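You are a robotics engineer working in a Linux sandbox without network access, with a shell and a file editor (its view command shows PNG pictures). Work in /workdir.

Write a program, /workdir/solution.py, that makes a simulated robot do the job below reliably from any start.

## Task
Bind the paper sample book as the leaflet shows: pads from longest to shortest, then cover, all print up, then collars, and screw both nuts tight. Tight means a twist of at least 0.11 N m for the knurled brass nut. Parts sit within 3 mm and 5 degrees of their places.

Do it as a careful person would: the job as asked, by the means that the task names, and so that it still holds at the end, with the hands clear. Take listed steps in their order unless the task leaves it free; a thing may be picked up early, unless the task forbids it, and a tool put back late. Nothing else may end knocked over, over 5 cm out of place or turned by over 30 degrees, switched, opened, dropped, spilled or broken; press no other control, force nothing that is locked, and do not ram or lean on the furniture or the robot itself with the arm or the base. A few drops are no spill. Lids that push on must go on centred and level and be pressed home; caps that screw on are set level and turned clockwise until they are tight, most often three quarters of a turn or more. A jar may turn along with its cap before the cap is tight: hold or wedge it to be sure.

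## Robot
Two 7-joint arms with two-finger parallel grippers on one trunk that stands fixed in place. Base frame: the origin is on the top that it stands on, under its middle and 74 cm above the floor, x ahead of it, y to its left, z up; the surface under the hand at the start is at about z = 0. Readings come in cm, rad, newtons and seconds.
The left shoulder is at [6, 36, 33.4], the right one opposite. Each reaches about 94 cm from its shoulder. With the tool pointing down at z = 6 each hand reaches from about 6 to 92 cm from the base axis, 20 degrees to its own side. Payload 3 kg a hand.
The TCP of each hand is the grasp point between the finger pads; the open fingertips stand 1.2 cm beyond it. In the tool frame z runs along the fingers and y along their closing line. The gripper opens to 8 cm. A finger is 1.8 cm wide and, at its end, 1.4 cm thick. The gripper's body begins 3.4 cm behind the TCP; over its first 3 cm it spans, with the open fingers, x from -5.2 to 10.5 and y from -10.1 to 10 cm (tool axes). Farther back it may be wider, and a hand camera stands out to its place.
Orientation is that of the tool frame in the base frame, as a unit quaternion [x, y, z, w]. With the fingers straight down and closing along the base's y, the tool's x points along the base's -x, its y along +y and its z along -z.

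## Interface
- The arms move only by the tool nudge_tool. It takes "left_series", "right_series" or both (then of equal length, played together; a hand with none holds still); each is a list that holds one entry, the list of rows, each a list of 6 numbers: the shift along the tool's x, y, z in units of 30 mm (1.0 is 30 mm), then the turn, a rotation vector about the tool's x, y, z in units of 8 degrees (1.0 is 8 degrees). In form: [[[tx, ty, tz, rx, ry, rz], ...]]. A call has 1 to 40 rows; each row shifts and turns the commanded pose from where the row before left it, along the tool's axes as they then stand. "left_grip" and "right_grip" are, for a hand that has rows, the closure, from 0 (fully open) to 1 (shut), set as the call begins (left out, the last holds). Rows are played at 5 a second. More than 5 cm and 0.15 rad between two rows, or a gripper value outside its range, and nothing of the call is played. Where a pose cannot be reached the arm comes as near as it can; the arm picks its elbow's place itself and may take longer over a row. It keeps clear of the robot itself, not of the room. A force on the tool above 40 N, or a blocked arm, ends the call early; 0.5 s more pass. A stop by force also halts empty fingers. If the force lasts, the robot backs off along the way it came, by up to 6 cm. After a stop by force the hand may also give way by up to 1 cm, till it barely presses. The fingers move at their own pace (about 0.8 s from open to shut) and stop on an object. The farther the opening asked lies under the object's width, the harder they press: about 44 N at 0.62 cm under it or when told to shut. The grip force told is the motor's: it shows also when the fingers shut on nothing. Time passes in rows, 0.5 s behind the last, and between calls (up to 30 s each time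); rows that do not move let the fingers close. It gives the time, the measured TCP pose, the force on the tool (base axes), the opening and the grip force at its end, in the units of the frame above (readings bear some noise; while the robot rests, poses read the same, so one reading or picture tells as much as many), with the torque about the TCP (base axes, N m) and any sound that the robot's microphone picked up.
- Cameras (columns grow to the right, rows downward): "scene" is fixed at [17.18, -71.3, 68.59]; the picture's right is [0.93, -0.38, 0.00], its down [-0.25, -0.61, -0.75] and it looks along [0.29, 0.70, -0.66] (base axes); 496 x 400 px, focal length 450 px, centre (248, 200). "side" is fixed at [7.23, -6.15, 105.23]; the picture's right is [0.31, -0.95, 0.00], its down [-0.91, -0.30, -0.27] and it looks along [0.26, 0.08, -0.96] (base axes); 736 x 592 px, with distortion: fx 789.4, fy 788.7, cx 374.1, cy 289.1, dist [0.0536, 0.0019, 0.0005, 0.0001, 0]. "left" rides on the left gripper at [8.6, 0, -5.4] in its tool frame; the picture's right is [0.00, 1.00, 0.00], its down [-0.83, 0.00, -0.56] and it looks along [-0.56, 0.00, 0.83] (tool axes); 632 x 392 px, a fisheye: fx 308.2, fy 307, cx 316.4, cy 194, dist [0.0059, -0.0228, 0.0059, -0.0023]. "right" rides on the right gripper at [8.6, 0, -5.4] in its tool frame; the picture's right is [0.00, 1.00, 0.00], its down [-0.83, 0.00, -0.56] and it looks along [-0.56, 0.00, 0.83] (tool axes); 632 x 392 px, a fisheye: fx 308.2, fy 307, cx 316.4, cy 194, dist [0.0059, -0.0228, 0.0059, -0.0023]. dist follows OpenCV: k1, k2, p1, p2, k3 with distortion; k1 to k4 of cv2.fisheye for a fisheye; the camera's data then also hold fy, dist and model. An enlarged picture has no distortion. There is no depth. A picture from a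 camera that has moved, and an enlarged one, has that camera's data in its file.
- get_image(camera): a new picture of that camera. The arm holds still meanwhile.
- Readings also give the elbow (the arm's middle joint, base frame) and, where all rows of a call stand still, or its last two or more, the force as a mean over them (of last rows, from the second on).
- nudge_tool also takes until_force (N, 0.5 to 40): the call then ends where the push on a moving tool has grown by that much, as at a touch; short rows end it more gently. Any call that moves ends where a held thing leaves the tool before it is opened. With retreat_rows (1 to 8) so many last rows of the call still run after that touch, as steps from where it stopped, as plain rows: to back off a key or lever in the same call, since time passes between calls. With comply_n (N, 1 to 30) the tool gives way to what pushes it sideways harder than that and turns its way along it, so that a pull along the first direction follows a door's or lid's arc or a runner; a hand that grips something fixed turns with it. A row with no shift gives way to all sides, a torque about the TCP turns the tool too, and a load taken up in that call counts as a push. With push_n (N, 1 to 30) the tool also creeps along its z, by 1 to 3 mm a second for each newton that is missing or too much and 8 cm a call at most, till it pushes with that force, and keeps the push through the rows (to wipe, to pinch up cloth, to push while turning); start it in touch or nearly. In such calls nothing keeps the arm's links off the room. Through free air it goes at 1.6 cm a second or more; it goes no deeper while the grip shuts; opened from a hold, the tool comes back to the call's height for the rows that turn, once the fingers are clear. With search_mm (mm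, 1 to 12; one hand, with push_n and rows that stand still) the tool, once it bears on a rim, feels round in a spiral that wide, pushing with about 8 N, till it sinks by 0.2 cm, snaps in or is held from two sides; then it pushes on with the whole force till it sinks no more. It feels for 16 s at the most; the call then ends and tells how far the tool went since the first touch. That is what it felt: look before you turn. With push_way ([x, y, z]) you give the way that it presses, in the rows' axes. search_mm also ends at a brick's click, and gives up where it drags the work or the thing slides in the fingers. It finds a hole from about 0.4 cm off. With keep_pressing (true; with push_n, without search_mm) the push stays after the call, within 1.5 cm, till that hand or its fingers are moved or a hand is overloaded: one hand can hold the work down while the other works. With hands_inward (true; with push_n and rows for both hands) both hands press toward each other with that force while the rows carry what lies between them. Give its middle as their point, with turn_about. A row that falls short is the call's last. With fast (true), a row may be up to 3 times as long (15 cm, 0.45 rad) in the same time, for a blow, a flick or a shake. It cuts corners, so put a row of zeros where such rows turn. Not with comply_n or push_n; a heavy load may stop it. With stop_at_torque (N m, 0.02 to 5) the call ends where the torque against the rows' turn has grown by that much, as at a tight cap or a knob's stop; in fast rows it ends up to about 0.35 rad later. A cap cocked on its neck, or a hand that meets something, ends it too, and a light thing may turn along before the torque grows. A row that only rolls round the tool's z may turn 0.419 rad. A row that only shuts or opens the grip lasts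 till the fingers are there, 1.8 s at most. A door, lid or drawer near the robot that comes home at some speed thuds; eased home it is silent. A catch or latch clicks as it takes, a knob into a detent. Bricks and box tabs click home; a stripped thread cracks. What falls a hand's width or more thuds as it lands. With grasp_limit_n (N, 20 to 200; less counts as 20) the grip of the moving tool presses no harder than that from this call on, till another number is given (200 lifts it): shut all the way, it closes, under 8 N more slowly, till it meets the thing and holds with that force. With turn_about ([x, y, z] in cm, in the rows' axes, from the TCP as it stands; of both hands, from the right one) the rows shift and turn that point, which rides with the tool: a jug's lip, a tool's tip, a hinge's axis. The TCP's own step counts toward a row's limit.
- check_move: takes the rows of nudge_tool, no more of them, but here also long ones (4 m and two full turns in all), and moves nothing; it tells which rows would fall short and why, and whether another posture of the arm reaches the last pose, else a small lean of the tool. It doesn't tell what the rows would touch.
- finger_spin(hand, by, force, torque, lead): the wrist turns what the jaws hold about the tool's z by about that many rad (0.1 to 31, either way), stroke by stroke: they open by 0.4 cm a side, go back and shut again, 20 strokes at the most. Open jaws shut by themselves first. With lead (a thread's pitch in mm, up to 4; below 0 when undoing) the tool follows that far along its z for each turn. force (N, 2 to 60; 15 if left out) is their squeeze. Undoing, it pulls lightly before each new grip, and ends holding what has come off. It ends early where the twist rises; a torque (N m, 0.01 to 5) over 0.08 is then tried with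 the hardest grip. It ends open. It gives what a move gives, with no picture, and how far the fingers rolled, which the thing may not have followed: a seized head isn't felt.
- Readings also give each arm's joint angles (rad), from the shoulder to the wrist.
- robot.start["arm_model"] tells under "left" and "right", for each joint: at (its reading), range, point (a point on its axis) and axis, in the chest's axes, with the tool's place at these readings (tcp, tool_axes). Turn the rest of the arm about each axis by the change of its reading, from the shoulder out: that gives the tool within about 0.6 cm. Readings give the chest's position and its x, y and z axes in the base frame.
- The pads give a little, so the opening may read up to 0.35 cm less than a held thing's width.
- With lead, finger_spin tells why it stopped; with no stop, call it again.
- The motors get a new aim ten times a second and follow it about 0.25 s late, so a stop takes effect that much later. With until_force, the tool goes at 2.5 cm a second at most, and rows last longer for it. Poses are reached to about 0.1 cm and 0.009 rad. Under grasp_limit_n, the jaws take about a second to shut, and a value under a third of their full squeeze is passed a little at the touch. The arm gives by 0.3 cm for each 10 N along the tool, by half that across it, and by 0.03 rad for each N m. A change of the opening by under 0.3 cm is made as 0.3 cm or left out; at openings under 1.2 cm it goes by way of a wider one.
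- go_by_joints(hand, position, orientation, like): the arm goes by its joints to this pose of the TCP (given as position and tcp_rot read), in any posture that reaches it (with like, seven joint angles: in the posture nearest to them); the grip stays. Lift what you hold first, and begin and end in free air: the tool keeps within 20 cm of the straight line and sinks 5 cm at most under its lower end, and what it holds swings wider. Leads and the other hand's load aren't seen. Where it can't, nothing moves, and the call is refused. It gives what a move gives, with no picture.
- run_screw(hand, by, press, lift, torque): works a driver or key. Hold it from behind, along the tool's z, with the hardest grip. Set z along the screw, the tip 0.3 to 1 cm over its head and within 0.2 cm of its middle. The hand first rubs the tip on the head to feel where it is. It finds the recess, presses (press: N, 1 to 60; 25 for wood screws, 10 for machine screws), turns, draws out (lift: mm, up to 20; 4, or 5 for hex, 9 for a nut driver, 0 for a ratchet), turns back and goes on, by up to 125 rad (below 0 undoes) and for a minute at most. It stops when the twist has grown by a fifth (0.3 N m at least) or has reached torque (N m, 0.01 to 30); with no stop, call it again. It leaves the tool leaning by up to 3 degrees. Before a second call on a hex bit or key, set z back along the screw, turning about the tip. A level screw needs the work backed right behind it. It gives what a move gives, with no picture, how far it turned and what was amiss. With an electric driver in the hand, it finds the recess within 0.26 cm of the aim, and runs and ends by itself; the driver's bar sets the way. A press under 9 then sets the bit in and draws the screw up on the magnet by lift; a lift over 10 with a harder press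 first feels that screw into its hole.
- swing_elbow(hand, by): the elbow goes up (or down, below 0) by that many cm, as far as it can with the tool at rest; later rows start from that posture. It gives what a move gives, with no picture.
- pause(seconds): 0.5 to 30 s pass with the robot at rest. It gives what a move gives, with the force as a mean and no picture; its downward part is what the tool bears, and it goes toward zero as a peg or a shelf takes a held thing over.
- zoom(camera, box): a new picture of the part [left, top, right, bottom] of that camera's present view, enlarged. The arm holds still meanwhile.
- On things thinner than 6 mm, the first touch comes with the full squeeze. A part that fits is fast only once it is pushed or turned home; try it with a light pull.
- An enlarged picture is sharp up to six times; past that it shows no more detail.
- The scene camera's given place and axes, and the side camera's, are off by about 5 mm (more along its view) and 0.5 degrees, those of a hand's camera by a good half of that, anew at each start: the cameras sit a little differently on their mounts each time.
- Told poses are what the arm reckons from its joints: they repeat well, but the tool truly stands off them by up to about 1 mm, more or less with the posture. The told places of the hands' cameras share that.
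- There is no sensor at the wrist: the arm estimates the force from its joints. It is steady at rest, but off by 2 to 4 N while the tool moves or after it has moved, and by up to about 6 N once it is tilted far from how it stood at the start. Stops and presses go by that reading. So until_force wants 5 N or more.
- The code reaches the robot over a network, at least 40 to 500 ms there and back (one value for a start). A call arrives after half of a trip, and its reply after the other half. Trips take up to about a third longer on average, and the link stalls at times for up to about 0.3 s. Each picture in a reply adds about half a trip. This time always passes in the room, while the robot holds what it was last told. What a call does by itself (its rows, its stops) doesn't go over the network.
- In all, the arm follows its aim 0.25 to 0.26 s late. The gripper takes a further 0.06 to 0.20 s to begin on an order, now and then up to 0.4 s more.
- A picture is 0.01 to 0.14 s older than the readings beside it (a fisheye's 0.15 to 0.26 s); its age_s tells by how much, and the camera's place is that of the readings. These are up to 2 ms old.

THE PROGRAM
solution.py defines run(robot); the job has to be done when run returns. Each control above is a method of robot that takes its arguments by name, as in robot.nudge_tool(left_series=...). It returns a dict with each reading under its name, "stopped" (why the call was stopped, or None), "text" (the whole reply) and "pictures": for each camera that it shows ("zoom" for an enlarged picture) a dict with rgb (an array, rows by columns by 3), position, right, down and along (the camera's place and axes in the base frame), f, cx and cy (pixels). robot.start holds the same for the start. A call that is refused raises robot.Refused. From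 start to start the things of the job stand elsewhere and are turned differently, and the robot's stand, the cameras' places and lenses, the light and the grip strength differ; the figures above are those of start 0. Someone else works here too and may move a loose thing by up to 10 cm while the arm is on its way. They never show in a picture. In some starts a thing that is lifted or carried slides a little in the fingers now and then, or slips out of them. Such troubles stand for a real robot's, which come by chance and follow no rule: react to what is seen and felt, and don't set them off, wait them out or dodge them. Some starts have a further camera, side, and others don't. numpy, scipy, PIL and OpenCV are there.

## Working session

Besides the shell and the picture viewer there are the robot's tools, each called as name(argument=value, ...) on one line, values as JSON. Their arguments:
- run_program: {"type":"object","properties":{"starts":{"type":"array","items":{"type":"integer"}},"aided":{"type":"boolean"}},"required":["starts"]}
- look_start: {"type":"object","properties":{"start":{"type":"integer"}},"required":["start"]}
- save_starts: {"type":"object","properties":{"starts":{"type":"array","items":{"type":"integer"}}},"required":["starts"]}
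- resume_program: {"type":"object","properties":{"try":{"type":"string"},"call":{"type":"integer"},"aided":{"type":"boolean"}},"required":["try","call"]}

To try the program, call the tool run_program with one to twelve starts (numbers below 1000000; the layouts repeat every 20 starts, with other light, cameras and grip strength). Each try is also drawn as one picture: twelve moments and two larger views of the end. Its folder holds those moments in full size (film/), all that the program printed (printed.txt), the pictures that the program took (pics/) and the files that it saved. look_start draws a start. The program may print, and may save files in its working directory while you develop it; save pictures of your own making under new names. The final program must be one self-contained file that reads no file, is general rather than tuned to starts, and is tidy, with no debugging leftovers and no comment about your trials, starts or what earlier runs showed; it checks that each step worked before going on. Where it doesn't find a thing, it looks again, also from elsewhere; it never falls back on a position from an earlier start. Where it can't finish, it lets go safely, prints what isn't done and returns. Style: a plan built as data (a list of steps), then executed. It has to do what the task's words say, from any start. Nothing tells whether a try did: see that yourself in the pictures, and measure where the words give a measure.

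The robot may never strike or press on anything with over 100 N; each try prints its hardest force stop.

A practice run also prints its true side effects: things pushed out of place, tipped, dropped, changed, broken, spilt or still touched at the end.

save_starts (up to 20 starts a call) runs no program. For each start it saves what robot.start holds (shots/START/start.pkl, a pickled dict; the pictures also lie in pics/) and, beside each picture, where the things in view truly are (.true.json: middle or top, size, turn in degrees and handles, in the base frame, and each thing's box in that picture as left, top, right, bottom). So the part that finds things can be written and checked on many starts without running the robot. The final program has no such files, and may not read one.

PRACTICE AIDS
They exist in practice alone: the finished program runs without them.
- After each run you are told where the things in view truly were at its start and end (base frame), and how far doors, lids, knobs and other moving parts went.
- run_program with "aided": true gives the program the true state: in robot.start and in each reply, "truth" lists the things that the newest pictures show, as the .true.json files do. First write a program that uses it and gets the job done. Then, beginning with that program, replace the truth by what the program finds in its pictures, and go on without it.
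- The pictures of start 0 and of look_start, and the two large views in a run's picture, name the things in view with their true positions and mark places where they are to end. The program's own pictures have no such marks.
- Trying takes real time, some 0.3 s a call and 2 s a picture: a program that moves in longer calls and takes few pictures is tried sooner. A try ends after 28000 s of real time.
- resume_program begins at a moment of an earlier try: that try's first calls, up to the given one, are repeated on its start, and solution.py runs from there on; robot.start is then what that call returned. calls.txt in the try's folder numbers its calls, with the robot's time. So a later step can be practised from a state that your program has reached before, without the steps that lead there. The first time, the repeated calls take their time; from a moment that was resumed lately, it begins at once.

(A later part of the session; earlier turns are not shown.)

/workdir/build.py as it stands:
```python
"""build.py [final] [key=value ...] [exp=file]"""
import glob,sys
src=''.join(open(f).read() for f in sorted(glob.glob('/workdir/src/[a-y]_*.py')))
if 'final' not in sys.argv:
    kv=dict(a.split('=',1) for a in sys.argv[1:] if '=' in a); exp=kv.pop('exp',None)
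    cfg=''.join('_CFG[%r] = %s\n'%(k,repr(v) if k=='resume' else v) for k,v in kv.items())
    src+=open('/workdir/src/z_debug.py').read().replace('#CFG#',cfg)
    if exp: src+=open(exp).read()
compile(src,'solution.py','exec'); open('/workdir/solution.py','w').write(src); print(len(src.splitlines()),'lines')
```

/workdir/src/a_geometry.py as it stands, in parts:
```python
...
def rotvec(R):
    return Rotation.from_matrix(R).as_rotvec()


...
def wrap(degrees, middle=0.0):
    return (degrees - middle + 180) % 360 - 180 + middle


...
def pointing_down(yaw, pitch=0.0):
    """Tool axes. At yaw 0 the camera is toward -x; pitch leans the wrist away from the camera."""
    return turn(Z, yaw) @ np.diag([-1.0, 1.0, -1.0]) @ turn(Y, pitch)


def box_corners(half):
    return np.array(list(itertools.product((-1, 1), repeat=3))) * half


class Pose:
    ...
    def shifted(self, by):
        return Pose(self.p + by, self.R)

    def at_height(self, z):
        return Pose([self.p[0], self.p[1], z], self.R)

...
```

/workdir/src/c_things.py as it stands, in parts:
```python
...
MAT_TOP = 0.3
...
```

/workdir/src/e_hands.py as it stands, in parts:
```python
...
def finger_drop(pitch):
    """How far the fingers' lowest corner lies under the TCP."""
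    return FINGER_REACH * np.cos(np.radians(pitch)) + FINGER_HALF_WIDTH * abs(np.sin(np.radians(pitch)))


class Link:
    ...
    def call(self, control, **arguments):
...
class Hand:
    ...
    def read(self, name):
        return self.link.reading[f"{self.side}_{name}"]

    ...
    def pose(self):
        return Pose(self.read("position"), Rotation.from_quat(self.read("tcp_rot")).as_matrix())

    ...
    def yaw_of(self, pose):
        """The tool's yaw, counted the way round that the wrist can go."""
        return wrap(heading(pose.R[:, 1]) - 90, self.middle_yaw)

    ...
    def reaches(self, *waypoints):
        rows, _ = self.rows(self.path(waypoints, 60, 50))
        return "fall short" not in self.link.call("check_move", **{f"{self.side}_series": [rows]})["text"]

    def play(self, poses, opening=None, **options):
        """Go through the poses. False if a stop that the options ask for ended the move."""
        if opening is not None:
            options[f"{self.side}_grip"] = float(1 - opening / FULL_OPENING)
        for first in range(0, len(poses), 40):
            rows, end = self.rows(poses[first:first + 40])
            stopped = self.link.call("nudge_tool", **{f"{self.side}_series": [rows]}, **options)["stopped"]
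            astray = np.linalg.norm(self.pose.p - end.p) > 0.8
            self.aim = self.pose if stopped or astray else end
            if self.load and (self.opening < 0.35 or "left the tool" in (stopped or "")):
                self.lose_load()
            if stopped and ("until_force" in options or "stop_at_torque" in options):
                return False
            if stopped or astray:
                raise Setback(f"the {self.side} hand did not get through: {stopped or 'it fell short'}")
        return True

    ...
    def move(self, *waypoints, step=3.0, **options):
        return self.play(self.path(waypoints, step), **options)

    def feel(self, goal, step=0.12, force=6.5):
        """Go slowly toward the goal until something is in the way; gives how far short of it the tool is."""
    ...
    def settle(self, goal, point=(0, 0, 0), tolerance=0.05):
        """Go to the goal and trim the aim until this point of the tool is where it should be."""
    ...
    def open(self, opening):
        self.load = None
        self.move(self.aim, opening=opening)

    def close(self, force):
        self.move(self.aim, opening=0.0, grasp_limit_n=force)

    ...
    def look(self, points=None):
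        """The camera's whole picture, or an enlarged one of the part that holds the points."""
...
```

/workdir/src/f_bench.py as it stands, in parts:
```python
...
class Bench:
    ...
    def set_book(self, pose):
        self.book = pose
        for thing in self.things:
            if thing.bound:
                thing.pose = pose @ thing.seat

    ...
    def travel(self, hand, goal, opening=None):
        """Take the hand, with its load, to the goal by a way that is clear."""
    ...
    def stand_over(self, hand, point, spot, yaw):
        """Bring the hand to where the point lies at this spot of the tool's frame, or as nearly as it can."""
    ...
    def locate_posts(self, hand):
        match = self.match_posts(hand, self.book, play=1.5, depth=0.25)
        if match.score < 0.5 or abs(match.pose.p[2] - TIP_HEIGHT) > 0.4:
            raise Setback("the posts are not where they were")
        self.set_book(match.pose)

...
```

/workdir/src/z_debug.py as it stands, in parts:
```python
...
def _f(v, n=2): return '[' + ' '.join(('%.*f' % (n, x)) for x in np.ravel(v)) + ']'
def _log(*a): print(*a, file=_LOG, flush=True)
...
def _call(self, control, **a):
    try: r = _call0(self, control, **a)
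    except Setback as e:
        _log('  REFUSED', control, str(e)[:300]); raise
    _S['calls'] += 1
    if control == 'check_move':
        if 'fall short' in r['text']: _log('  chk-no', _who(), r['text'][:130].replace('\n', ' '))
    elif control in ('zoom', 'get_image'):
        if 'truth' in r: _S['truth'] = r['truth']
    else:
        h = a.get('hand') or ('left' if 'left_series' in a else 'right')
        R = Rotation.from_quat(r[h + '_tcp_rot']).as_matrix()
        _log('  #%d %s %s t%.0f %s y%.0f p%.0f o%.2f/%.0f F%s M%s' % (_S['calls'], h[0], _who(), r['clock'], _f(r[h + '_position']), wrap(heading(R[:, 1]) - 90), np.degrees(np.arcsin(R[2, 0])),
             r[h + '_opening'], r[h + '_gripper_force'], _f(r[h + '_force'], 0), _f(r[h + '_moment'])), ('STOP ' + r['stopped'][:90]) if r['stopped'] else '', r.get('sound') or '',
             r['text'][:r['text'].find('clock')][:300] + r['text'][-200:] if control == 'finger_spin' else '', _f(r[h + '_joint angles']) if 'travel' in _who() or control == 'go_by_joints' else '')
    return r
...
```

```bash
cd /workdir && awk '/STEP 12/{f=1} f' runs/025_start0/log.txt | cut -c1-200 | grep -v chk-no | tail -90; tail -5 runs/025_start0/calls.txt
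```

```text
== STEP 12 put on the first nut calls 572 clock 685 real 789
  #574 l travel<survey<fetch t687 [23.97 -0.04 30.06] y0 p0 o1.64/0 F[1 2 -2] M[-0.18 0.16 -0.06]    [0.14 -0.65 0.90 2.54 0.56 1.11 0.66]
  #575 l keep_posture<survey<fetch t688 [24.04 0.01 30.00] y0 p0 o1.64/0 F[0 1 0] M[-0.04 0.01 0.03]    [0.51 -0.48 0.57 2.57 0.31 1.00 0.86]
  fit127 match_posts<find_book<survey s0.74 [30.03 11.14 7.49] y88.6 T0.0 0.2s 
  survey128 3.9s m[29.6 2.0]90 p[36.9 30.4]-0 p[36.5 -26.5]-0 c[46.3 3.0]93 l[60.3 1.7]-91 book [29.74 11.18 7.49] 88.4
  #580 l travel<stand_over<find_small_part t692 [47.39 -0.66 8.48] y-0 p-0 o1.64/0 F[0 2 -1] M[-0.14 0.07 0.10]    [0.32 0.46 0.38 2.19 -0.34 0.54 0.96]
  #584 l travel<stand_over<find_small_part t694 [50.40 -6.68 7.56] y0 p-0 o1.64/0 F[-0 2 -1] M[-0.12 -0.03 0.04]    [0.41 0.62 0.36 1.95 -0.36 0.64 1.00]
  fit129 refine<find_small_part<fetch s0.66 [49.36 -2.78 1.53] y-0.0 T3.6 0.9s vs knurled bras [0.06 -0.18 0.03] y-127 T0
  refined nut 0.62 [49.35 -2.78 1.52] y-0.0 T0.0
  #588 l travel<stand_over<sweep_for t696 [47.21 -5.96 16.77] y0 p-0 o1.64/0 F[0 0 -2] M[0.07 0.01 0.03]    [0.36 0.37 0.44 2.07 -0.24 0.75 0.96]
  share [('nut', np.float64(0.67), '[49.4 -2.7 1.5]')]
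  swept 4s [('nut', '[49.43 -2.71 1.55]', 0)]
  #593 l travel<stand_over<find_small_part t699 [47.45 -0.67 8.66] y0 p-0 o1.64/0 F[0 -0 0] M[0.15 -0.07 0.13]    [0.34 0.46 0.36 2.19 -0.33 0.54 0.95]
  #597 l travel<stand_over<find_small_part t700 [50.43 -6.71 7.60] y0 p-0 o1.64/0 F[-1 2 -1] M[-0.13 -0.17 -0.02]    [0.43 0.62 0.34 1.94 -0.34 0.64 0.99]
  fit130 refine<find_small_part<fetch s0.85 [49.30 -2.75 1.56] y-0.0 T0.7 0.1s vs knurled bras [0.00 -0.15 0.06] y-127 T0
  refined nut 0.85 [49.30 -2.75 1.52] y-0.0 T0.0
  grasp 1.1s left nut ('cost 0.50', '[0.00 0.00 0.96]', 'pitch 0', np.float64(2.35))
  #602 l travel<pick_up<fetch t703 [49.32 -2.75 6.07] y-10 p-0 o2.34/0 F[-2 0 -1] M[0.00 -0.25 0.01]    [0.36 0.58 0.35 2.08 -0.39 0.55 0.82]
  fit131 last_look<pick_up<fetch s0.85 [49.31 -2.76 1.52] y0.0 T0.0 0.1s vs knurled bras [0.01 -0.16 0.02] y-127 T0
  #604 l settle<pick_up<fetch t704 [49.36 -2.70 4.14] y-10 p-0 o2.34/0 F[1 2 0] M[-0.12 0.11 0.04]    
  #605 l feel<pick_up<fetch t708 [49.41 -2.69 2.58] y-10 p-0 o2.34/0 F[-1 0 0] M[-0.02 -0.20 0.13]    
  #606 l close<pick_up<fetch t709 [49.42 -2.68 2.58] y-10 p-0 o1.72/26 F[-1 1 0] M[-0.06 -0.19 0.14]    
  #607 l pick_up<fetch<add_nut t711 [49.36 -2.69 6.08] y-10 p-0 o1.72/26 F[0 1 -1] M[-0.15 0.00 -0.09]    
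  #610 l travel<sight_posts<enter t715 [30.68 13.37 10.16] y38 p-0 o1.68/25 F[1 1 -1] M[0.01 0.02 -0.05]    [0.34 -0.07 0.43 2.93 0.10 0.28 1.35]
  fit132 check_load<sight_posts<enter s0.90 [30.58 13.26 9.18] y48.3 T0.3 0.1s vs knurled bras [-0.02 -0.14 -0.02] y-69 T0
  hold [0.15 -0.02 0.97] mouth [2.11 -0.78 0.97]
  fit133 match_posts<locate_posts<sight_posts s0.84 [29.84 11.11 7.47] y88.4 T0.0 0.1s 
  #613 l enter<add_nut t717 [28.17 11.29 10.14] y38 p-1 o1.68/25 F[1 0 -1] M[-0.05 -0.03 -0.01]    
  #614 l settle<enter<add_nut t718 [28.14 11.29 9.66] y38 p-1 o1.68/25 F[-1 0 -1] M[0.03 -0.14 -0.03]    
  #615 l feel<enter<add_nut t720 [28.18 11.34 9.23] y38 p-1 o1.68/26 F[0 0 1] M[0.04 -0.18 0.08] STOP stopped in row 7 (left hand): the force on the tool changed by as much as was asked; the c   
  #616 l feel<enter<add_nut t721 [28.18 11.32 9.21] y38 p-1 o1.68/24 F[-2 -0 1] M[0.07 -0.33 -0.01] STOP stopped in row 4 (left hand): the force on the tool changed by as much as was asked; the c   
  fit134 check_load<enter<add_nut s0.88 [28.10 11.22 8.23] y48.4 T0.3 0.1s vs knurled bras [-0.00 -0.08 0.03] y-69 T0
  hold [0.14 -0.03 0.98] mouth [0.06 1.75 0.04]
  #618 l enter<add_nut t723 [28.19 11.38 10.80] y38 p-1 o1.68/25 F[-0 1 -2] M[0.00 -0.10 0.17]    
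  #621 l travel<sight_posts<enter t724 [30.78 13.37 10.04] y38 p-1 o1.68/25 F[-0 1 1] M[-0.05 -0.13 -0.11]    [0.32 -0.07 0.45 2.93 0.05 0.27 1.39]
  fit135 check_load<sight_posts<enter s0.94 [30.70 13.27 9.07] y48.4 T0.2 0.1s vs knurled bras [-0.00 -0.13 -0.03] y-69 T0
  hold [0.14 -0.03 0.97] mouth [2.18 -0.79 0.87]
  fit136 match_posts<locate_posts<sight_posts s0.84 [29.83 11.13 7.47] y88.4 T0.0 0.1s 
  #624 l enter<add_nut t726 [28.13 11.30 10.06] y38 p-1 o1.68/25 F[0 3 -1] M[-0.23 0.02 -0.02]    
  #625 l settle<enter<add_nut t727 [28.16 11.29 9.60] y38 p-1 o1.68/24 F[-1 2 -0] M[-0.16 -0.08 0.04]    
  #626 l feel<enter<add_nut t730 [28.10 11.27 8.73] y38 p-1 o1.68/24 F[1 4 -0] M[-0.28 -0.02 0.10] STOP stopped in row 12 (left hand): the force on the tool changed by as much as was asked; the    
  #627 l feel<enter<add_nut t731 [28.08 11.27 8.73] y38 p-1 o1.68/25 F[-2 2 2] M[0.00 -0.15 0.05] STOP stopped in row 2 (left hand): the force on the tool changed by as much as was asked; the c   
  fit137 check_load<enter<add_nut s0.90 [28.00 11.16 7.75] y48.4 T0.4 0.1s vs knurled bras [0.00 -0.14 -0.05] y-69 T0
  hold [0.14 -0.03 0.97] mouth [-0.03 1.83 -0.43]
  #629 l open<let_go_and_check<add_nut t732 [28.08 11.27 8.73] y38 p-1 o2.65/0 F[-1 2 1] M[0.00 -0.19 0.04]    
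  #630 l let_go_and_check<add_nut t734 [28.09 11.28 12.26] y39 p-1 o2.65/0 F[-0 1 -2] M[-0.06 -0.07 0.02]    
  fit138 let_go_and_check<add_nut s0.91 [28.03 11.19 7.80] y88.4 T0.5 0.1s vs knurled bras [0.03 -0.11 0.00] y-69 T0
== STEP 13 put on the second nut calls 631 clock 734 real 864
  #633 l travel<survey<fetch t736 [24.08 -0.10 30.01] y-0 p0 o1.48/0 F[-1 2 -1] M[-0.19 -0.16 -0.01]    [0.66 -0.44 0.43 2.57 0.21 0.99 0.94]
  fit139 match_posts<find_book<survey s0.81 [30.08 11.19 7.47] y88.0 T0.0 0.1s 
  survey140 3.1s m[29.7 1.9]90 p[36.9 30.4]-0 p[36.5 -26.6]-0 c[46.3 3.0]93 l[60.4 1.6]-90 book [29.83 11.13 7.47] 88.4
  #638 l travel<stand_over<find_small_part t740 [48.03 2.88 8.48] y-0 p0 o1.48/0 F[-1 1 0] M[-0.02 -0.17 -0.05]    [0.42 0.40 0.23 2.27 -0.19 0.49 0.80]
  #642 l travel<stand_over<find_small_part t742 [51.02 -3.09 7.44] y-0 p0 o1.48/0 F[-0 2 -0] M[-0.12 -0.03 0.03]    [0.50 0.56 0.21 2.03 -0.20 0.58 0.85]
  fit141 refine<find_small_part<fetch s0.86 [49.87 0.92 1.58] y0.1 T0.6 0.1s vs knurled bras [-0.03 -0.18 0.08] y22 T0
  refined nut 0.87 [49.87 0.92 1.52] y0.1 T0.0
  grasp 0.4s left nut ('cost 0.00', '[0.00 0.00 0.96]', 'pitch 0', np.float64(2.8))
  #647 l travel<pick_up<fetch t743 [49.95 0.91 5.92] y0 p0 o2.77/0 F[-1 2 -1] M[0.03 -0.13 0.13]    [0.46 0.52 0.20 2.15 -0.21 0.49 0.82]
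  fit142 last_look<pick_up<fetch s0.87 [49.91 0.91 1.52] y0.0 T0.0 0.1s vs knurled bras [0.01 -0.19 0.02] y22 T0
  #649 l settle<pick_up<fetch t745 [49.93 0.96 4.05] y0 p0 o2.77/0 F[-1 1 1] M[-0.05 -0.09 0.01]    
  #650 l feel<pick_up<fetch t748 [49.95 1.00 2.40] y0 p0 o2.77/0 F[-1 2 1] M[-0.11 -0.18 -0.06]    
  #651 l close<pick_up<fetch t749 [49.94 1.00 2.39] y0 p0 o1.72/29 F[-1 2 1] M[-0.11 -0.17 -0.06]    
  #652 l pick_up<fetch<add_nut t751 [49.96 1.00 5.89] y0 p0 o1.72/30 F[-0 1 -1] M[0.05 -0.12 -0.05]    
  #655 l travel<sight_posts<enter t754 [33.59 12.57 10.97] y38 p-0 o1.72/29 F[-1 1 -2] M[-0.03 -0.21 0.07]    [0.53 -0.04 0.18 2.85 0.01 0.34 1.36]
  fit143 check_load<sight_posts<enter s0.90 [33.50 12.47 10.17] y38.4 T0.2 0.1s vs knurled bras [0.00 -0.13 -0.03] y61 T0
  hold [0.13 -0.02 0.80] mouth [1.45 -3.63 1.99]
  fit144 match_posts<locate_posts<sight_posts s0.85 [29.85 11.18 7.50] y88.1 T0.0 0.1s 
  #658 l enter<add_nut t755 [31.84 11.23 10.93] y38 p-0 o1.72/29 F[1 1 0] M[-0.06 -0.03 0.02]    
  #659 l settle<enter<add_nut t756 [31.77 11.17 9.45] y38 p-0 o1.72/29 F[-0 2 0] M[-0.08 -0.06 0.02]    
  #660 l settle<enter<add_nut t757 [31.76 11.18 9.46] y38 p-0 o1.72/30 F[-0 1 0] M[-0.08 -0.05 0.01]    
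  #661 l feel<enter<add_nut t760 [31.80 11.30 9.07] y38 p-0 o1.72/29 F[0 1 1] M[-0.05 -0.04 0.02] STOP stopped in row 8 (left hand): the force on the tool changed by as much as was asked; the c   
  #662 l feel<enter<add_nut t762 [31.65 11.26 8.57] y38 p-0 o1.72/30 F[-1 2 4] M[0.04 -0.04 0.02]    
  fit145 check_load<enter<add_nut s0.91 [31.55 11.15 7.77] y38.3 T0.3 0.1s vs knurled bras [-0.05 -0.15 -0.03] y62 T0
  hold [0.15 -0.03 0.80] mouth [0.03 -1.70 -0.45]
  #664 l open<let_go_and_check<add_nut t763 [31.65 11.25 8.37] y38 p-0 o2.61/0 F[0 1 1] M[-0.03 -0.06 0.05]    
  #665 l let_go_and_check<add_nut t765 [31.64 11.16 11.90] y38 p-0 o2.61/0 F[-2 2 -1] M[-0.10 -0.20 -0.04]    
  fit146 let_go_and_check<add_nut s0.92 [31.58 11.14 7.78] y88.1 T0.5 0.1s vs knurled bras [-0.02 -0.16 -0.02] y61 T0
== STEP 14 take the hands away calls 666 clock 765 real 908
  #668 l clear_hands<withdraw t766 [31.71 11.14 13.98] y38 p-0 o2.61/0 F[-0 2 -2] M[-0.06 -0.15 0.04]    
  #670 l travel<park<withdraw t770 [45.18 47.92 44.91] y-0 p0 o2.61/0 F[-0 2 -2] M[-0.05 -0.20 0.03]    [0.33 -0.55 -0.49 2.24 -0.26 1.41 -0.06]
  #671 l keep_posture<park<withdraw t771 [44.97 47.94 44.97] y-0 p0 o2.61/0 F[1 1 -1] M[-0.07 -0.01 -0.06]    [0.18 -0.53 -0.38 2.25 -0.20 1.39 -0.12]
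== END real 912
667 765.1 s check_move
668 766.3 s nudge_tool
669 766.5 s check_move
670 769.9 s nudge_tool
671 771.0 s go_by_joints
```

View /workdir/runs/025_start0/film.png

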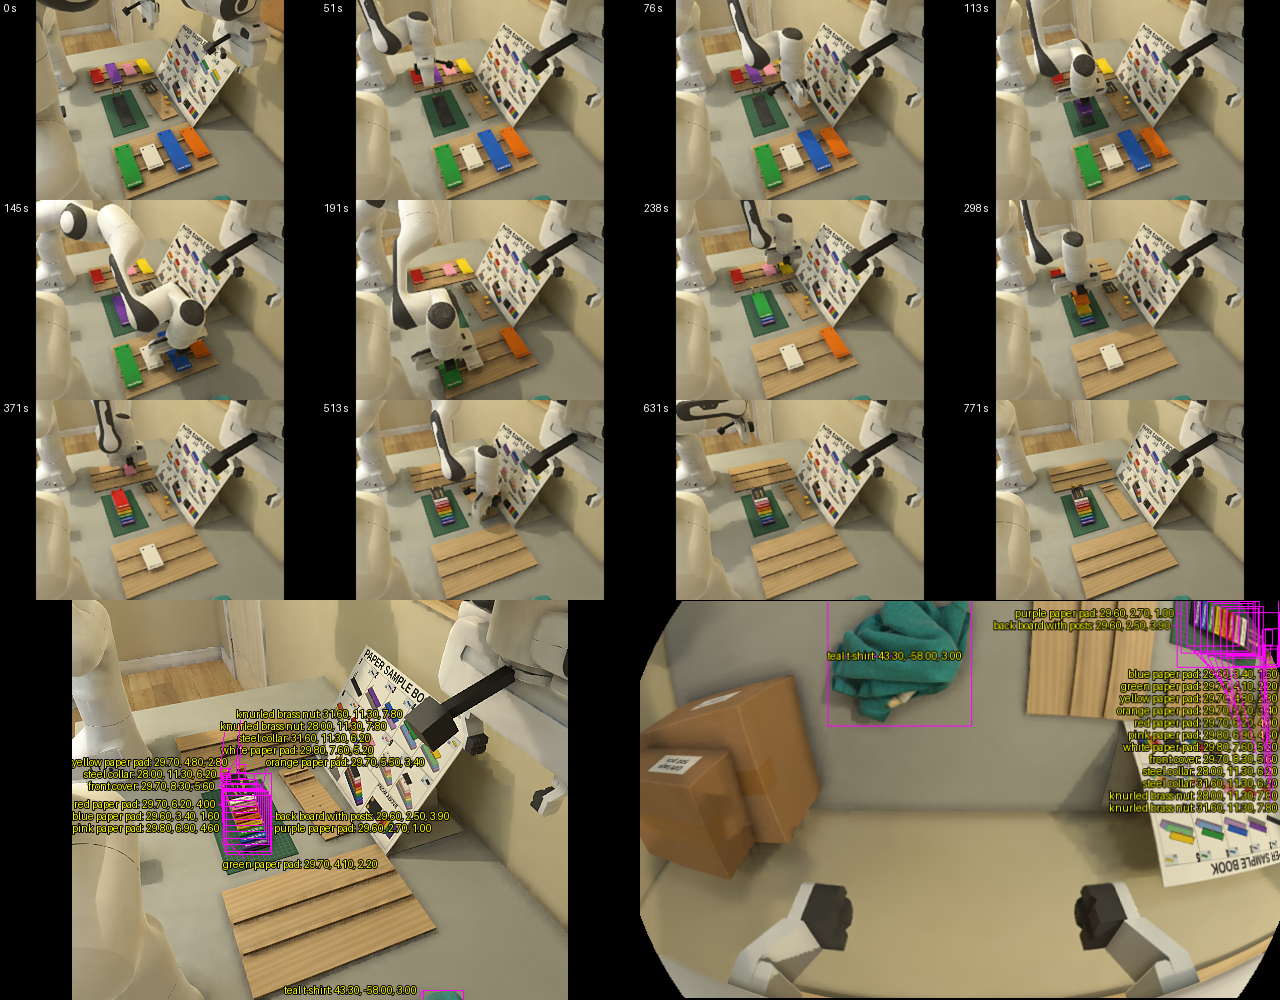

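```bash
cd /workdir && mkdir -p exp && cat > exp/e1.py <<'EOF'

def _mz(h): return h.read('moment')[2]
def _truth(tag):
    _log('   TRUTH', tag, [(t['name'][:8], _f(t['centre']), t['yaw']) for t in _S['truth'] if 'nut' in t['name'] or 'back' in t['name']])
def _experiment(b):
    L, Rh = b.left, b.right
    b.stand_over(L, b.book.p, (2, 0, 4), 0)
    b.locate_posts(L)
    R = pointing_down(b.book.yaw, -15)
    tool = Pose(b.book @ (-17.2, 0, 0), R).at_height(MAT_TOP + 0.25 + finger_drop(-15))
    b.travel(Rh, tool.shifted(5 * Z), opening=8)
    Rh.settle(tool.shifted(1.6 * Z), tolerance=0.1)
    _log('short', Rh.feel(Rh.aim.shifted(-1.6 * Z)))
    Rh.close(20)
    b.locate_posts(L); _truth('clamped')
    L.link.call('get_image', camera='scene')
    nut = b.nuts[0]
    z = nut.pose.p[2]
    def at(yaw, z):
        R = pointing_down(b.book.yaw - 90 + yaw)
        return Pose(nut.pose.at_height(z).p - R @ (0.1, 0, 0.85), R)
    L.move(at(48, z).shifted(2.5 * Z), opening=2.5)
    for k in range(26):
        L.settle(at(48, z))
        m_open0 = _mz(L)
        L.close(20)
        m0 = _mz(L)
        off = L.aim.p - at(48, z).p
        poses = [at(y, z - 0.08 * (48 - y) / 360).shifted(off) for y in np.linspace(48, -48, 9)[1:]]
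        ok = L.play(poses, stop_at_torque=0.12)
        m1 = _mz(L); yaw = wrap(L.yaw_of(L.pose) - b.book.yaw + 90)
        L.link.call('pause', seconds=0.5); m2 = _mz(L)
        L.open(2.5); m3 = _mz(L)
        z -= 0.08 * (48 - yaw) / 360
        L.look(nut.pose.p + box_corners((1.5, 1.5, 1)))
        _log('STROKE', k, ok, 'yaw %.1f' % yaw, 'Mz open %.3f closed %.3f end %.3f rest %.3f opened %.3f' % (m_open0, m0, m1, m2, m3), 'z %.2f' % z); _truth('')
        if m2 - m3 > 0.13 or m2 - m3 < -0.13: break
        L.play([at(y, z).shifted(off) for y in np.linspace(yaw, 48, 9)[1:]])
EOF
python3 build.py resume=025_start0/state14.pkl exp=exp/e1.py
```

```text
1605 lines
```

resume_program(try="025_start0", call=666, aided=true)

```text
start 0: the program crashed; ended at 790 s after 21 calls; force stops 0; side effects: book back is still touched; pad purple is still touched; pad blue is still touched; picture: runs/026_start0/film.png
truly, at the start (base frame, cm): back board with posts middle [29.5, 2.0, 3.9], turned -90.0 degrees; purple paper pad middle [32.2, 30.5, 1.9], turned -90.0 degrees; blue paper pad middle [40.8, -26.5, 1.9], turned -90.0 degrees; green paper pad middle [23.6, -26.5, 1.9], turned -90.0 degrees; yellow paper pad middle [49.4, 30.5, 1.9], turned -90.0 degrees; orange paper pad middle [49.4, -26.5, 1.9], turned -90.0 degrees; red paper pad middle [23.6, 30.5, 1.9], turned -90.0 degrees; pink paper pad middle [40.8, 30.5, 1.9], turned -90.0 degrees; white paper pad middle [32.2, -26.5, 1.9], turned -90.0 degrees; front cover middle [45.5, 11.7, 1.8], turned -86.0 degrees; steel collar middle [46.7, -6.5, 1.2], turned -113.0 degrees; steel collar middle [39.5, -5.0, 0.4], turned 124.0 degrees; knurled brass nut middle [49.3, -2.6, 1.5],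 turned -127.0 degrees; knurled brass nut middle [49.9, 1.1, 1.5], turned 22.0 degrees; sample book leaflet middle [62.6, 2.0, 13.3], turned -90.0 degrees; left pad board middle [36.5, 30.5, 0.8], turned -90.0 degrees
truly, at the end (base frame, cm): back board with posts middle [29.5, 2.5, 3.9], turned -92.0 degrees; purple paper pad middle [29.5, 2.8, 1.0], turned -92.0 degrees; blue paper pad middle [29.5, 3.4, 1.6], turned -92.0 degrees; green paper pad middle [29.6, 4.1, 2.2], turned -92.0 degrees; yellow paper pad middle [29.6, 4.8, 2.8], turned -92.0 degrees; orange paper pad middle [29.6, 5.5, 3.4], turned -92.0 degrees; red paper pad middle [29.7, 6.2, 4.0], turned -92.0 degrees; pink paper pad middle [29.7, 6.9, 4.6], turned -91.0 degrees; white paper pad middle [29.7, 7.6, 5.2], turned -91.0 degrees; front cover middle [29.7, 8.3, 5.6], turned -92.0 degrees; steel collar middle [28.0, 11.4, 6.2], turned -107.0 degrees; steel collar middle [31.6, 11.3, 6.2], turned 69.0 degrees; knurled brass nut middle [28.0, 11.4, 7.8], turned -101.0 degrees; knurled brass nut middle [31.6, 11.3, 7.8], turned 61.0 degrees; green work mat middle [29.5, 2.0, 0.2], turned -90.0 degrees; cover board middle [46.1, 3.2, 0.8], turned -86.0 degrees
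Traceback (most recent call last):
  File "solution.py", line 590, in call
    reply = getattr(self.robot, control)(**arguments)
Refused: row 1 steps farther than a row can; nothing moved

The above exception was the direct cause of the following exception:

Traceback (most recent call last):
  File "solution.py", line 1563, in run
    try: _run0(robot)
         ~~~~~^^^^^^^
  File "solution.py", line 1446, in run
    if not binder.carry_out(step):
           ~~~~~~~~~~~~~~~~^^^^^^
  File "solution.py", line 1549, in _carry
    if '_experiment' in globals(): _experiment(self); raise _Stop
                                   ~~~~~~~~~~~^^^^^^
  File "solution.py", line 1605, in _experiment
    L.play([at(y, z).shifted(off) for y in np.linspace(yaw, 48, 9)[1:]])
    ~~~~~~^^^^^^^^^^^^^^^^^^^^^^^^^^^^^^^^^^^^^^^^^^^^^^^^^^^^^^^^^^^^^^
  File "solution.py", line 659, in play
    stopped = self.link.call("nudge_tool", **{f"{self.side}_series": [rows]}, **options)["stopped"]
              ~~~~~~~~~~~~~~^^^^^^^^^^^^^^^^^^^^^^^^^^^^^^^^^^^^^^^^^^^^^^^^^^^^^^^^^^^^
  File "solution.py", line 1471, in _call
    try: r = _call0(self, control, **a)
             ~~~~~~^^^^^^^^^^^^^^^^^^^^
  File "solution.py", line 592, in call
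    raise Setback(f"{control} was refused: {refusal}") from refusal
<run_path>.Setback: nudge_tool was refused: row 1 steps farther than a row can; nothing moved
```

```bash
cd /workdir && cut -c1-260 runs/026_start0/log.txt | head -50; ls runs/026_start0/pics | tail -5
```

```text
  #669 l travel<stand_over t767 [31.78 11.15 11.45] y-0 p0 o2.61/0 F[1 2 0] M[-0.14 -0.05 -0.02]    [0.60 -0.07 0.18 2.86 0.04 0.35 0.73]
  fit001 match_posts<locate_posts s0.91 [29.78 11.25 7.57] y88.4 T0.0 0.1s 
  #672 r travel t771 [29.30 -5.97 6.86] y88 p-15 o8.00/0 F[-3 -1 0] M[0.22 -0.17 -0.03]    [1.35 0.20 -0.27 2.70 1.50 0.17 -1.93]
  #673 r settle t773 [29.31 -6.02 3.49] y88 p-15 o8.00/0 F[-2 -2 -1] M[0.16 -0.07 -0.02]    
  #674 r settle t774 [29.29 -6.03 3.60] y88 p-15 o8.00/0 F[-1 -2 0] M[0.03 -0.07 -0.03]    
  #675 r feel t778 [29.26 -5.96 1.98] y88 p-15 o8.00/0 F[-2 -2 -1] M[0.12 -0.17 0.09]    
short 0.0
  #676 r close t780 [29.29 -5.95 1.98] y88 p-15 o5.58/17 F[-1 -2 -1] M[0.34 -0.02 0.24]    
  fit002 match_posts<locate_posts s0.91 [29.80 11.26 7.56] y87.9 T0.0 0.1s 
   TRUTH clamped [('back boa', '[29.50 2.50 3.90]', -92.0), ('knurled ', '[28.00 11.40 7.80]', -70.0), ('knurled ', '[31.60 11.30 7.80]', 61.0)]
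  #679 l  t782 [27.99 11.39 11.14] y46 p-0 o2.61/0 F[0 1 -1] M[-0.02 -0.02 0.18]    
  #680 l settle t784 [28.02 11.33 8.64] y46 p-0 o2.61/0 F[0 2 -1] M[-0.03 -0.09 0.02]    
  #681 l settle t785 [28.05 11.42 8.63] y46 p-0 o2.61/0 F[0 1 -0] M[-0.04 -0.09 0.01]    
  #682 l close t786 [28.07 11.39 8.64] y46 p-0 o1.72/17 F[-1 3 3] M[-0.01 -0.22 -0.01]    
  #683 l  t788 [28.13 11.32 8.63] y8 p0 o1.68/21 F[1 2 -0] M[-0.09 -0.09 0.01]    
  #684 r  t789 [29.28 -5.95 1.98] y88 p-15 o5.58/18 F[-1 -1 -2] M[0.22 0.05 0.11]    
  #685 l open t790 [28.13 11.33 8.62] y7 p0 o2.46/0 F[-1 2 -0] M[-0.16 -0.12 -0.01]    
STROKE 0 True yaw 10.2 Mz open 0.010 closed -0.010 end 0.010 rest 0.000 opened -0.010 z 7.77
   TRUTH  [('back boa', '[29.50 2.50 3.90]', -92.0), ('knurled ', '[28.00 11.40 7.80]', -101.0), ('knurled ', '[31.60 11.30 7.80]', 61.0)]
!! SETBACK nudge_tool was refused: row 1 steps farther than a row can; nothing moved
  REFUSED nudge_tool nudge_tool was refused: row 1 steps farther than a row can; nothing moved
Traceback (most recent call last):
  File "solution.py", line 590, in call
    reply = getattr(self.robot, control)(**arguments)
Refused: row 1 steps farther than a row can; nothing moved

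The above exception was the direct cause of the following exception:

Traceback (most recent call last):
  File "solution.py", line 1563, in run
    try: _run0(robot)
         ~~~~~^^^^^^^
  File "solution.py", line 1446, in run
    if not binder.carry_out(step):
           ~~~~~~~~~~~~~~~~^^^^^^
  File "solution.py", line 1549, in _carry
    if '_experiment' in globals(): _experiment(self); raise _Stop
                                   ~~~~~~~~~~~^^^^^^
  File "solution.py", line 1605, in _experiment
    L.play([at(y, z).shifted(off) for y in np.linspace(yaw, 48, 9)[1:]])
    ~~~~~~^^^^^^^^^^^^^^^^^^^^^^^^^^^^^^^^^^^^^^^^^^^^^^^^^^^^^^^^^^^^^^
  File "solution.py", line 659, in play
    stopped = self.link.call("nudge_tool", **{f"{self.side}_series": [rows]}, **options)["stopped"]
              ~~~~~~~~~~~~~~^^^^^^^^^^^^^^^^^^^^^^^^^^^^^^^^^^^^^^^^^^^^^^^^^^^^^^^^^^^^
  File "solution.py", line 1471, in _call
726_zoom.png
727_scene.json
727_scene.png
735_zoom.json
735_zoom.png
```

```bash
cd /workdir && python3 - <<'EOF'
import re
s=open('src/z_debug.py').read()
s=s.replace("""r['text'][:r['text'].find('clock')][:300] + r['text'][-200:] if control == 'finger_spin' else ''""","""' | '.join(l for l in r['text'].splitlines() if not l.startswith(('left_', 'right_', 'chest', 'clock')))[:500] if control == 'finger_spin' or 'stop_at_torque' in a else ''""")
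open('src/z_debug.py','w').write(s)
s=open('src/e_hands.py').read()
s=s.replace("""            astray = np.linalg.norm(self.pose.p - end.p) > 0.8
""","""            astray = np.linalg.norm(self.pose.p - end.p) > 0.8 or np.linalg.norm(rotvec(self.pose.R @ end.R.T)) > 0.06
""")
s=s.replace("""            if stopped and ("until_force" in options or "stop_at_torque" in options):
""","""            if (stopped or astray) and ("until_force" in options or "stop_at_torque" in options):
""")
open('src/e_hands.py','w').write(s)
EOF
python3 - <<'EOF'
s=open('/workdir/exp/e1.py').read()
s=s.replace("ok = L.play(poses, stop_at_torque=0.12)","ok = L.play(poses, stop_at_torque=[0.12,0.12,0.12,0.15,0.15,0.15][k] if k<6 else 0.2)")
s=s.replace("for k in range(26)","for k in range(40)")
s=s.replace("L.link.call('pause', seconds=0.5); m2 = _mz(L)","L.link.call('pause', seconds=0.5); m2 = _mz(L)")
open('/workdir/exp/e1.py','w').write(s)
EOF
python3 build.py resume=025_start0/state14.pkl exp=exp/e1.py
```

```text
1605 lines
```

resume_program(try="025_start0", call=666, aided=true)

```text
start 0: the program ran to its end; ended at 1196 s after 369 calls; force stops 0; side effects: book back is still touched; pad purple is still touched; pad blue is still touched; picture: runs/027_start0/film.png
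truly, at the start (base frame, cm): back board with posts middle [29.5, 2.0, 3.9], turned -90.0 degrees; purple paper pad middle [32.2, 30.5, 1.9], turned -90.0 degrees; blue paper pad middle [40.8, -26.5, 1.9], turned -90.0 degrees; green paper pad middle [23.6, -26.5, 1.9], turned -90.0 degrees; yellow paper pad middle [49.4, 30.5, 1.9], turned -90.0 degrees; orange paper pad middle [49.4, -26.5, 1.9], turned -90.0 degrees; red paper pad middle [23.6, 30.5, 1.9], turned -90.0 degrees; pink paper pad middle [40.8, 30.5, 1.9], turned -90.0 degrees; white paper pad middle [32.2, -26.5, 1.9], turned -90.0 degrees; front cover middle [45.5, 11.7, 1.8], turned -86.0 degrees; steel collar middle [46.7, -6.5, 1.2], turned -113.0 degrees; steel collar middle [39.5, -5.0, 0.4], turned 124.0 degrees; knurled brass nut middle [49.3, -2.6, 1.5], turned -127.0 degrees; knurled brass nut middle [49.9, 1.1, 1.5], turned 22.0 degrees; sample book leaflet middle [62.6, 2.0, 13.3], turned -90.0 degrees; left pad board middle [36.5, 30.5, 0.8], turned -90.0 degrees
truly, at the end (base frame, cm): back board with posts middle [29.5, 2.5, 3.9], turned -91.0 degrees; purple paper pad middle [29.5, 2.8, 1.0], turned -91.0 degrees; blue paper pad middle [29.5, 3.4, 1.6], turned -91.0 degrees; green paper pad middle [29.6, 4.1, 2.2], turned -91.0 degrees; yellow paper pad middle [29.6, 4.8, 2.8], turned -91.0 degrees; orange paper pad middle [29.6, 5.5, 3.4], turned -91.0 degrees; red paper pad middle [29.6, 6.2, 4.0], turned -91.0 degrees; pink paper pad middle [29.7, 6.9, 4.6], turned -91.0 degrees; white paper pad middle [29.7, 7.6, 5.2], turned -91.0 degrees; front cover middle [29.7, 8.3, 5.6], turned -91.0 degrees; steel collar middle [27.9, 11.3, 6.2], turned -107.0 degrees; steel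 collar middle [31.5, 11.2, 6.2], turned 69.0 degrees; knurled brass nut middle [27.9, 11.4, 7.4], turned -67.0 degrees; knurled brass nut middle [31.5, 11.3, 7.8], turned 61.0 degrees; green work mat middle [29.5, 2.0, 0.2], turned -90.0 degrees; cover board middle [46.1, 3.2, 0.8], turned -86.0 degrees
```

```bash
cd /workdir && grep -E "^  #683|^  #69[0-9] l  " runs/027_start0/log.txt | cut -c1-600; python3 - <<'EOF'
import re
L=open('runs/027_start0/log.txt').read().splitlines()
for i,l in enumerate(L):
    if l.startswith('STROKE'):
        t=L[i+1]; m=re.findall(r"\('knurled ', '\[([^\]]*)\]', ([-\d.]+)\)",t)
        print(l[7:], m[0] if m else '')
EOF
```

```text
  #683 l  t787 [28.09 11.33 8.68] y8 p0 o1.68/21 F[-0 1 0] M[-0.05 0.00 0.04]   left hand out of reach, approached as far as the arm can: row 4 (row 4: the arm would meet the other arm; short by 0.0 cm and 0.175 rad) | left joints allow a turn about the tool's z of: [0.0, -1.047] 
  #691 l  t796 [28.05 11.35 8.57] y32 p-0 o1.68/16 F[-1 3 0] M[-0.33 -0.03 0.06] STOP stopped in row 3 (left hand): the torque grew by the amount asked; the commanded pose is n  left joints allow a turn about the tool's z of: [0.349, -0.524] | stopped in row 3 (left hand): the torque grew by the amount asked; the commanded pose is now the measured one 
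  #695 l  t800 [28.07 11.37 8.66] y46 p-0 o2.50/0 F[-1 1 -1] M[-0.07 -0.07 0.02]    
  #698 l  t804 [28.08 11.34 8.64] y8 p-0 o1.76/17 F[2 2 1] M[-0.19 0.05 -0.03]   left hand out of reach, approached as far as the arm can: row 4 (row 4: the arm would meet the other arm; short by 0.0 cm and 0.175 rad) | left joints allow a turn about the tool's z of: [0.0, -1.047] 
0 False yaw 9.8 Mz open -0.010 closed 0.010 end 0.040 rest 0.020 opened 0.030 z 7.76 ('27.90 11.40 7.80', '-101.0')
1 False yaw 34.1 Mz open 0.030 closed -0.060 end 0.060 rest 0.040 opened 0.040 z 7.76 ('28.00 11.40 7.70', '-114.0')
2 False yaw 9.8 Mz open 0.030 closed 0.070 end -0.030 rest -0.020 opened -0.030 z 7.75 ('28.00 11.40 7.70', '-152.0')
3 False yaw 9.3 Mz open -0.010 closed -0.010 end 0.010 rest 0.020 opened 0.010 z 7.74 ('27.90 11.40 7.70', '169.0')
4 False yaw 9.4 Mz open -0.010 closed 0.020 end -0.060 rest -0.060 opened -0.080 z 7.73 ('28.00 11.40 7.70', '131.0')
5 False yaw 9.9 Mz open 0.050 closed 0.030 end 0.010 rest 0.000 opened 0.020 z 7.72 ('28.00 11.40 7.70', '93.0')
6 False yaw 9.8 Mz open 0.070 closed 0.040 end -0.080 rest -0.050 opened -0.070 z 7.71 ('28.00 11.40 7.70', '54.0')
7 False yaw 9.5 Mz open 0.070 closed 0.070 end 0.010 rest 0.010 opened 0.010 z 7.70 ('27.90 11.40 7.70', '16.0')
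8 False yaw 9.5 Mz open 0.080 closed -0.050 end 0.010 rest 0.010 opened 0.000 z 7.70 ('27.90 11.40 7.70', '-23.0')
9 False yaw 8.9 Mz open 0.040 closed 0.050 end -0.010 rest -0.010 opened 0.010 z 7.69 ('27.90 11.40 7.70', '-62.0')
10 False yaw 9.0 Mz open -0.080 closed -0.070 end -0.040 rest -0.040 opened -0.040 z 7.68 ('27.90 11.40 7.70', '-101.0')
11 False yaw 9.0 Mz open 0.040 closed 0.050 end -0.020 rest -0.040 opened -0.030 z 7.67 ('27.90 11.40 7.70', '-137.0')
12 False yaw 9.6 Mz open -0.060 closed -0.070 end 0.040 rest 0.030 opened 0.050 z 7.66 ('27.90 11.40 7.70', '-174.0')
13 False yaw 8.7 Mz open 0.080 closed 0.090 end 0.060 rest 0.060 opened 0.070 z 7.65 ('27.90 11.40 7.60', '149.0')
14 False yaw 8.7 Mz open 0.030 closed -0.010 end 0.000 rest 0.000 opened 0.010 z 7.64 ('27.90 11.40 7.60', '114.0')
15 False yaw 8.7 Mz open 0.040 closed 0.020 end -0.060 rest -0.050 opened -0.080 z 7.63 ('27.90 11.40 7.60', '77.0')
16 False yaw 8.7 Mz open -0.060 closed -0.030 end -0.090 rest -0.080 opened -0.080 z 7.63 ('27.90 11.40 7.60', '41.0')
17 False yaw 9.4 Mz open -0.010 closed 0.000 end 0.000 rest 0.010 opened 0.000 z 7.62 ('27.90 11.40 7.60', '5.0')
18 False yaw 8.7 Mz open -0.010 closed -0.020 end -0.040 rest -0.010 opened -0.020 z 7.61 ('27.90 11.40 7.60', '-31.0')
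19 False yaw 9.6 Mz open -0.110 closed -0.120 end 0.010 rest 0.010 opened 0.020 z 7.60 ('27.90 11.40 7.60', '-66.0')
20 False yaw 8.8 Mz open 0.010 closed 0.030 end -0.090 rest -0.090 opened -0.080 z 7.59 ('27.90 11.40 7.60', '-103.0')
21 False yaw 8.7 Mz open -0.010 closed -0.070 end -0.120 rest -0.120 opened -0.130 z 7.58 ('27.90 11.40 7.60', '-139.0')
22 False yaw 8.1 Mz open -0.070 closed 0.000 end 0.040 rest 0.030 opened 0.020 z 7.57 ('27.90 11.40 7.60', '-176.0')
23 False yaw 8.8 Mz open -0.050 closed -0.110 end -0.090 rest -0.110 opened -0.110 z 7.57 ('27.90 11.40 7.60', '149.0')
24 False yaw 8.2 Mz open 0.010 closed -0.030 end 0.000 rest -0.030 opened -0.010 z 7.56 ('27.90 11.40 7.60', '113.0')
25 False yaw 8.8 Mz open -0.080 closed -0.110 end -0.020 rest -0.010 opened -0.010 z 7.55 ('27.90 11.40 7.50', '77.0')
26 False yaw 8.0 Mz open -0.080 closed -0.010 end -0.020 rest -0.030 opened -0.020 z 7.54 ('27.90 11.40 7.50', '41.0')
27 False yaw 8.3 Mz open 0.090 closed 0.070 end 0.020 rest 0.020 opened 0.030 z 7.53 ('27.90 11.40 7.50', '5.0')
28 False yaw 8.7 Mz open -0.080 closed -0.090 end 0.010 rest 0.030 opened 0.020 z 7.52 ('27.90 11.40 7.50', '-31.0')
29 False yaw 8.6 Mz open -0.050 closed -0.080 end -0.110 rest -0.090 opened -0.100 z 7.51 ('27.90 11.40 7.50', '-67.0')
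30 False yaw 7.2 Mz open -0.020 closed 0.030 end -0.060 rest -0.070 opened -0.050 z 7.50 ('27.90 11.40 7.50', '-104.0')
31 False yaw 8.2 Mz open -0.020 closed -0.030 end -0.040 rest -0.010 opened -0.020 z 7.49 ('27.90 11.40 7.50', '-139.0')
32 False yaw 7.6 Mz open 0.010 closed 0.020 end 0.000 rest -0.010 opened -0.020 z 7.49 ('27.90 11.40 7.50', '-176.0')
33 False yaw 7.8 Mz open 0.000 closed 0.010 end 0.080 rest 0.080 opened 0.090 z 7.48 ('27.90 11.40 7.50', '149.0')
34 False yaw 7.9 Mz open -0.100 closed -0.100 end -0.030 rest -0.010 opened -0.040 z 7.47 ('27.90 11.40 7.50', '113.0')
35 False yaw 8.2 Mz open -0.050 closed 0.000 end -0.140 rest -0.160 opened -0.140 z 7.46 ('27.90 11.40 7.50', '77.0')
36 False yaw 8.0 Mz open 0.010 closed -0.100 end -0.020 rest -0.050 opened -0.030 z 7.45 ('27.90 11.40 7.50', '41.0')
37 False yaw 6.7 Mz open -0.010 closed 0.000 end -0.080 rest -0.080 opened -0.070 z 7.44 ('27.90 11.40 7.50', '3.0')
38 False yaw 7.8 Mz open -0.110 closed -0.060 end -0.050 rest -0.050 opened -0.040 z 7.43 ('27.90 11.40 7.40', '-31.0')
39 False yaw 7.6 Mz open -0.110 closed -0.090 end 0.020 rest 0.000 opened 0.000 z 7.42 ('27.90 11.40 7.40', '-67.0')
```

```bash
cd /workdir
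cat > exp/e2.py <<'EOF'

def _mz(h): return h.read('moment')[2]
def _mean(h, n=3):
    v = []
    for _ in range(n):
        h.link.robot.pause(seconds=0.5); r = h.link.robot.pause(seconds=0.5); v.append(r[h.side + '_moment'][2])
    return np.mean(v), np.std(v)
def _truth(tag):
    _log('   TRUTH', tag, [(t['name'][:8], _f(t['centre']), t['yaw']) for t in _S['truth'] if 'nut' in t['name'] or 'back' in t['name']])
def _experiment(b):
    L, Rh = b.left, b.right
    L.aim, Rh.aim = L.pose, Rh.pose
    nut = b.nuts[0]; z = 7.42; nut.seat = nut.seat.at_height(z - 7.5); b.set_book(b.book)
    def at(yaw, z):
        R = pointing_down(b.book.yaw - 90 + yaw)
        return Pose(nut.pose.at_height(z).p - R @ (0.1, 0, 0.85), R)
    L.move(at(48, z).shifted(3 * Z))
    Rh.open(8)
    for pitch, off in ((-15, -18.2), (-25, -17.2), (-25, -18.2), (-20, -18.2), (-25, -17.7)):
        tool = Pose(b.book @ (off, 0, 0), pointing_down(b.book.yaw, pitch)).at_height(MAT_TOP + 0.25 + finger_drop(pitch))
        if not Rh.reaches(tool): _log('no reach', pitch, off); continue
        Rh.move(tool.shifted(0.5 * Z), step=0.5); Rh.move(tool, step=0.2)
        _log('CLAMP', pitch, off, [(y, L.reaches(at(48, z), *[at(q, z) for q in range(40, y - 1, -10)])) for y in (20, 10, 0, -10, -20, -30, -50)])
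        _log('CLAMP2', pitch, off, [(y, L.reaches(at(48, z).shifted(3.6 * X), *[at(q, z).shifted(3.6 * X) for q in range(40, y - 1, -10)])) for y in (20, 10, 0, -10, -20, -30, -50)])
    Rh.close(20)
    L.link.call('get_image', camera='scene')
    b.locate_posts(L); _truth('clamped')
    total = 0; tight = False
    for k in range(30):
        L.settle(at(48, z)); L.close(20)
        off = L.aim.p - at(48, z).p
        L.play([at(y, z).shifted(off) for y in np.linspace(48, 18, 7)[1:]])
        m2, s2 = _mean(L); L.open(2.5); m3, s3 = _mean(L)
        z -= 0.08 * 30 / 360
        L.look(nut.pose.p + box_corners((1.5, 1.5, 1)))
        _log('STROKE', k, 'twist %.3f sd %.3f %.3f' % (m2 - m3, s2, s3), 'z %.2f' % z, 'calls', len(open('log.txt').readlines())); _truth('')
        L.move(at(48, z).shifted(off))
        if m2 - m3 > 0.1:
            if tight: break
            tight = True
EOF
python3 build.py resume=025_start0/state14.pkl exp=exp/e2.py; tail -2 runs/027_start0/calls.txt
```

```text
1607 lines
1034 1193.7 s zoom
1035 1195.9 s nudge_tool
```

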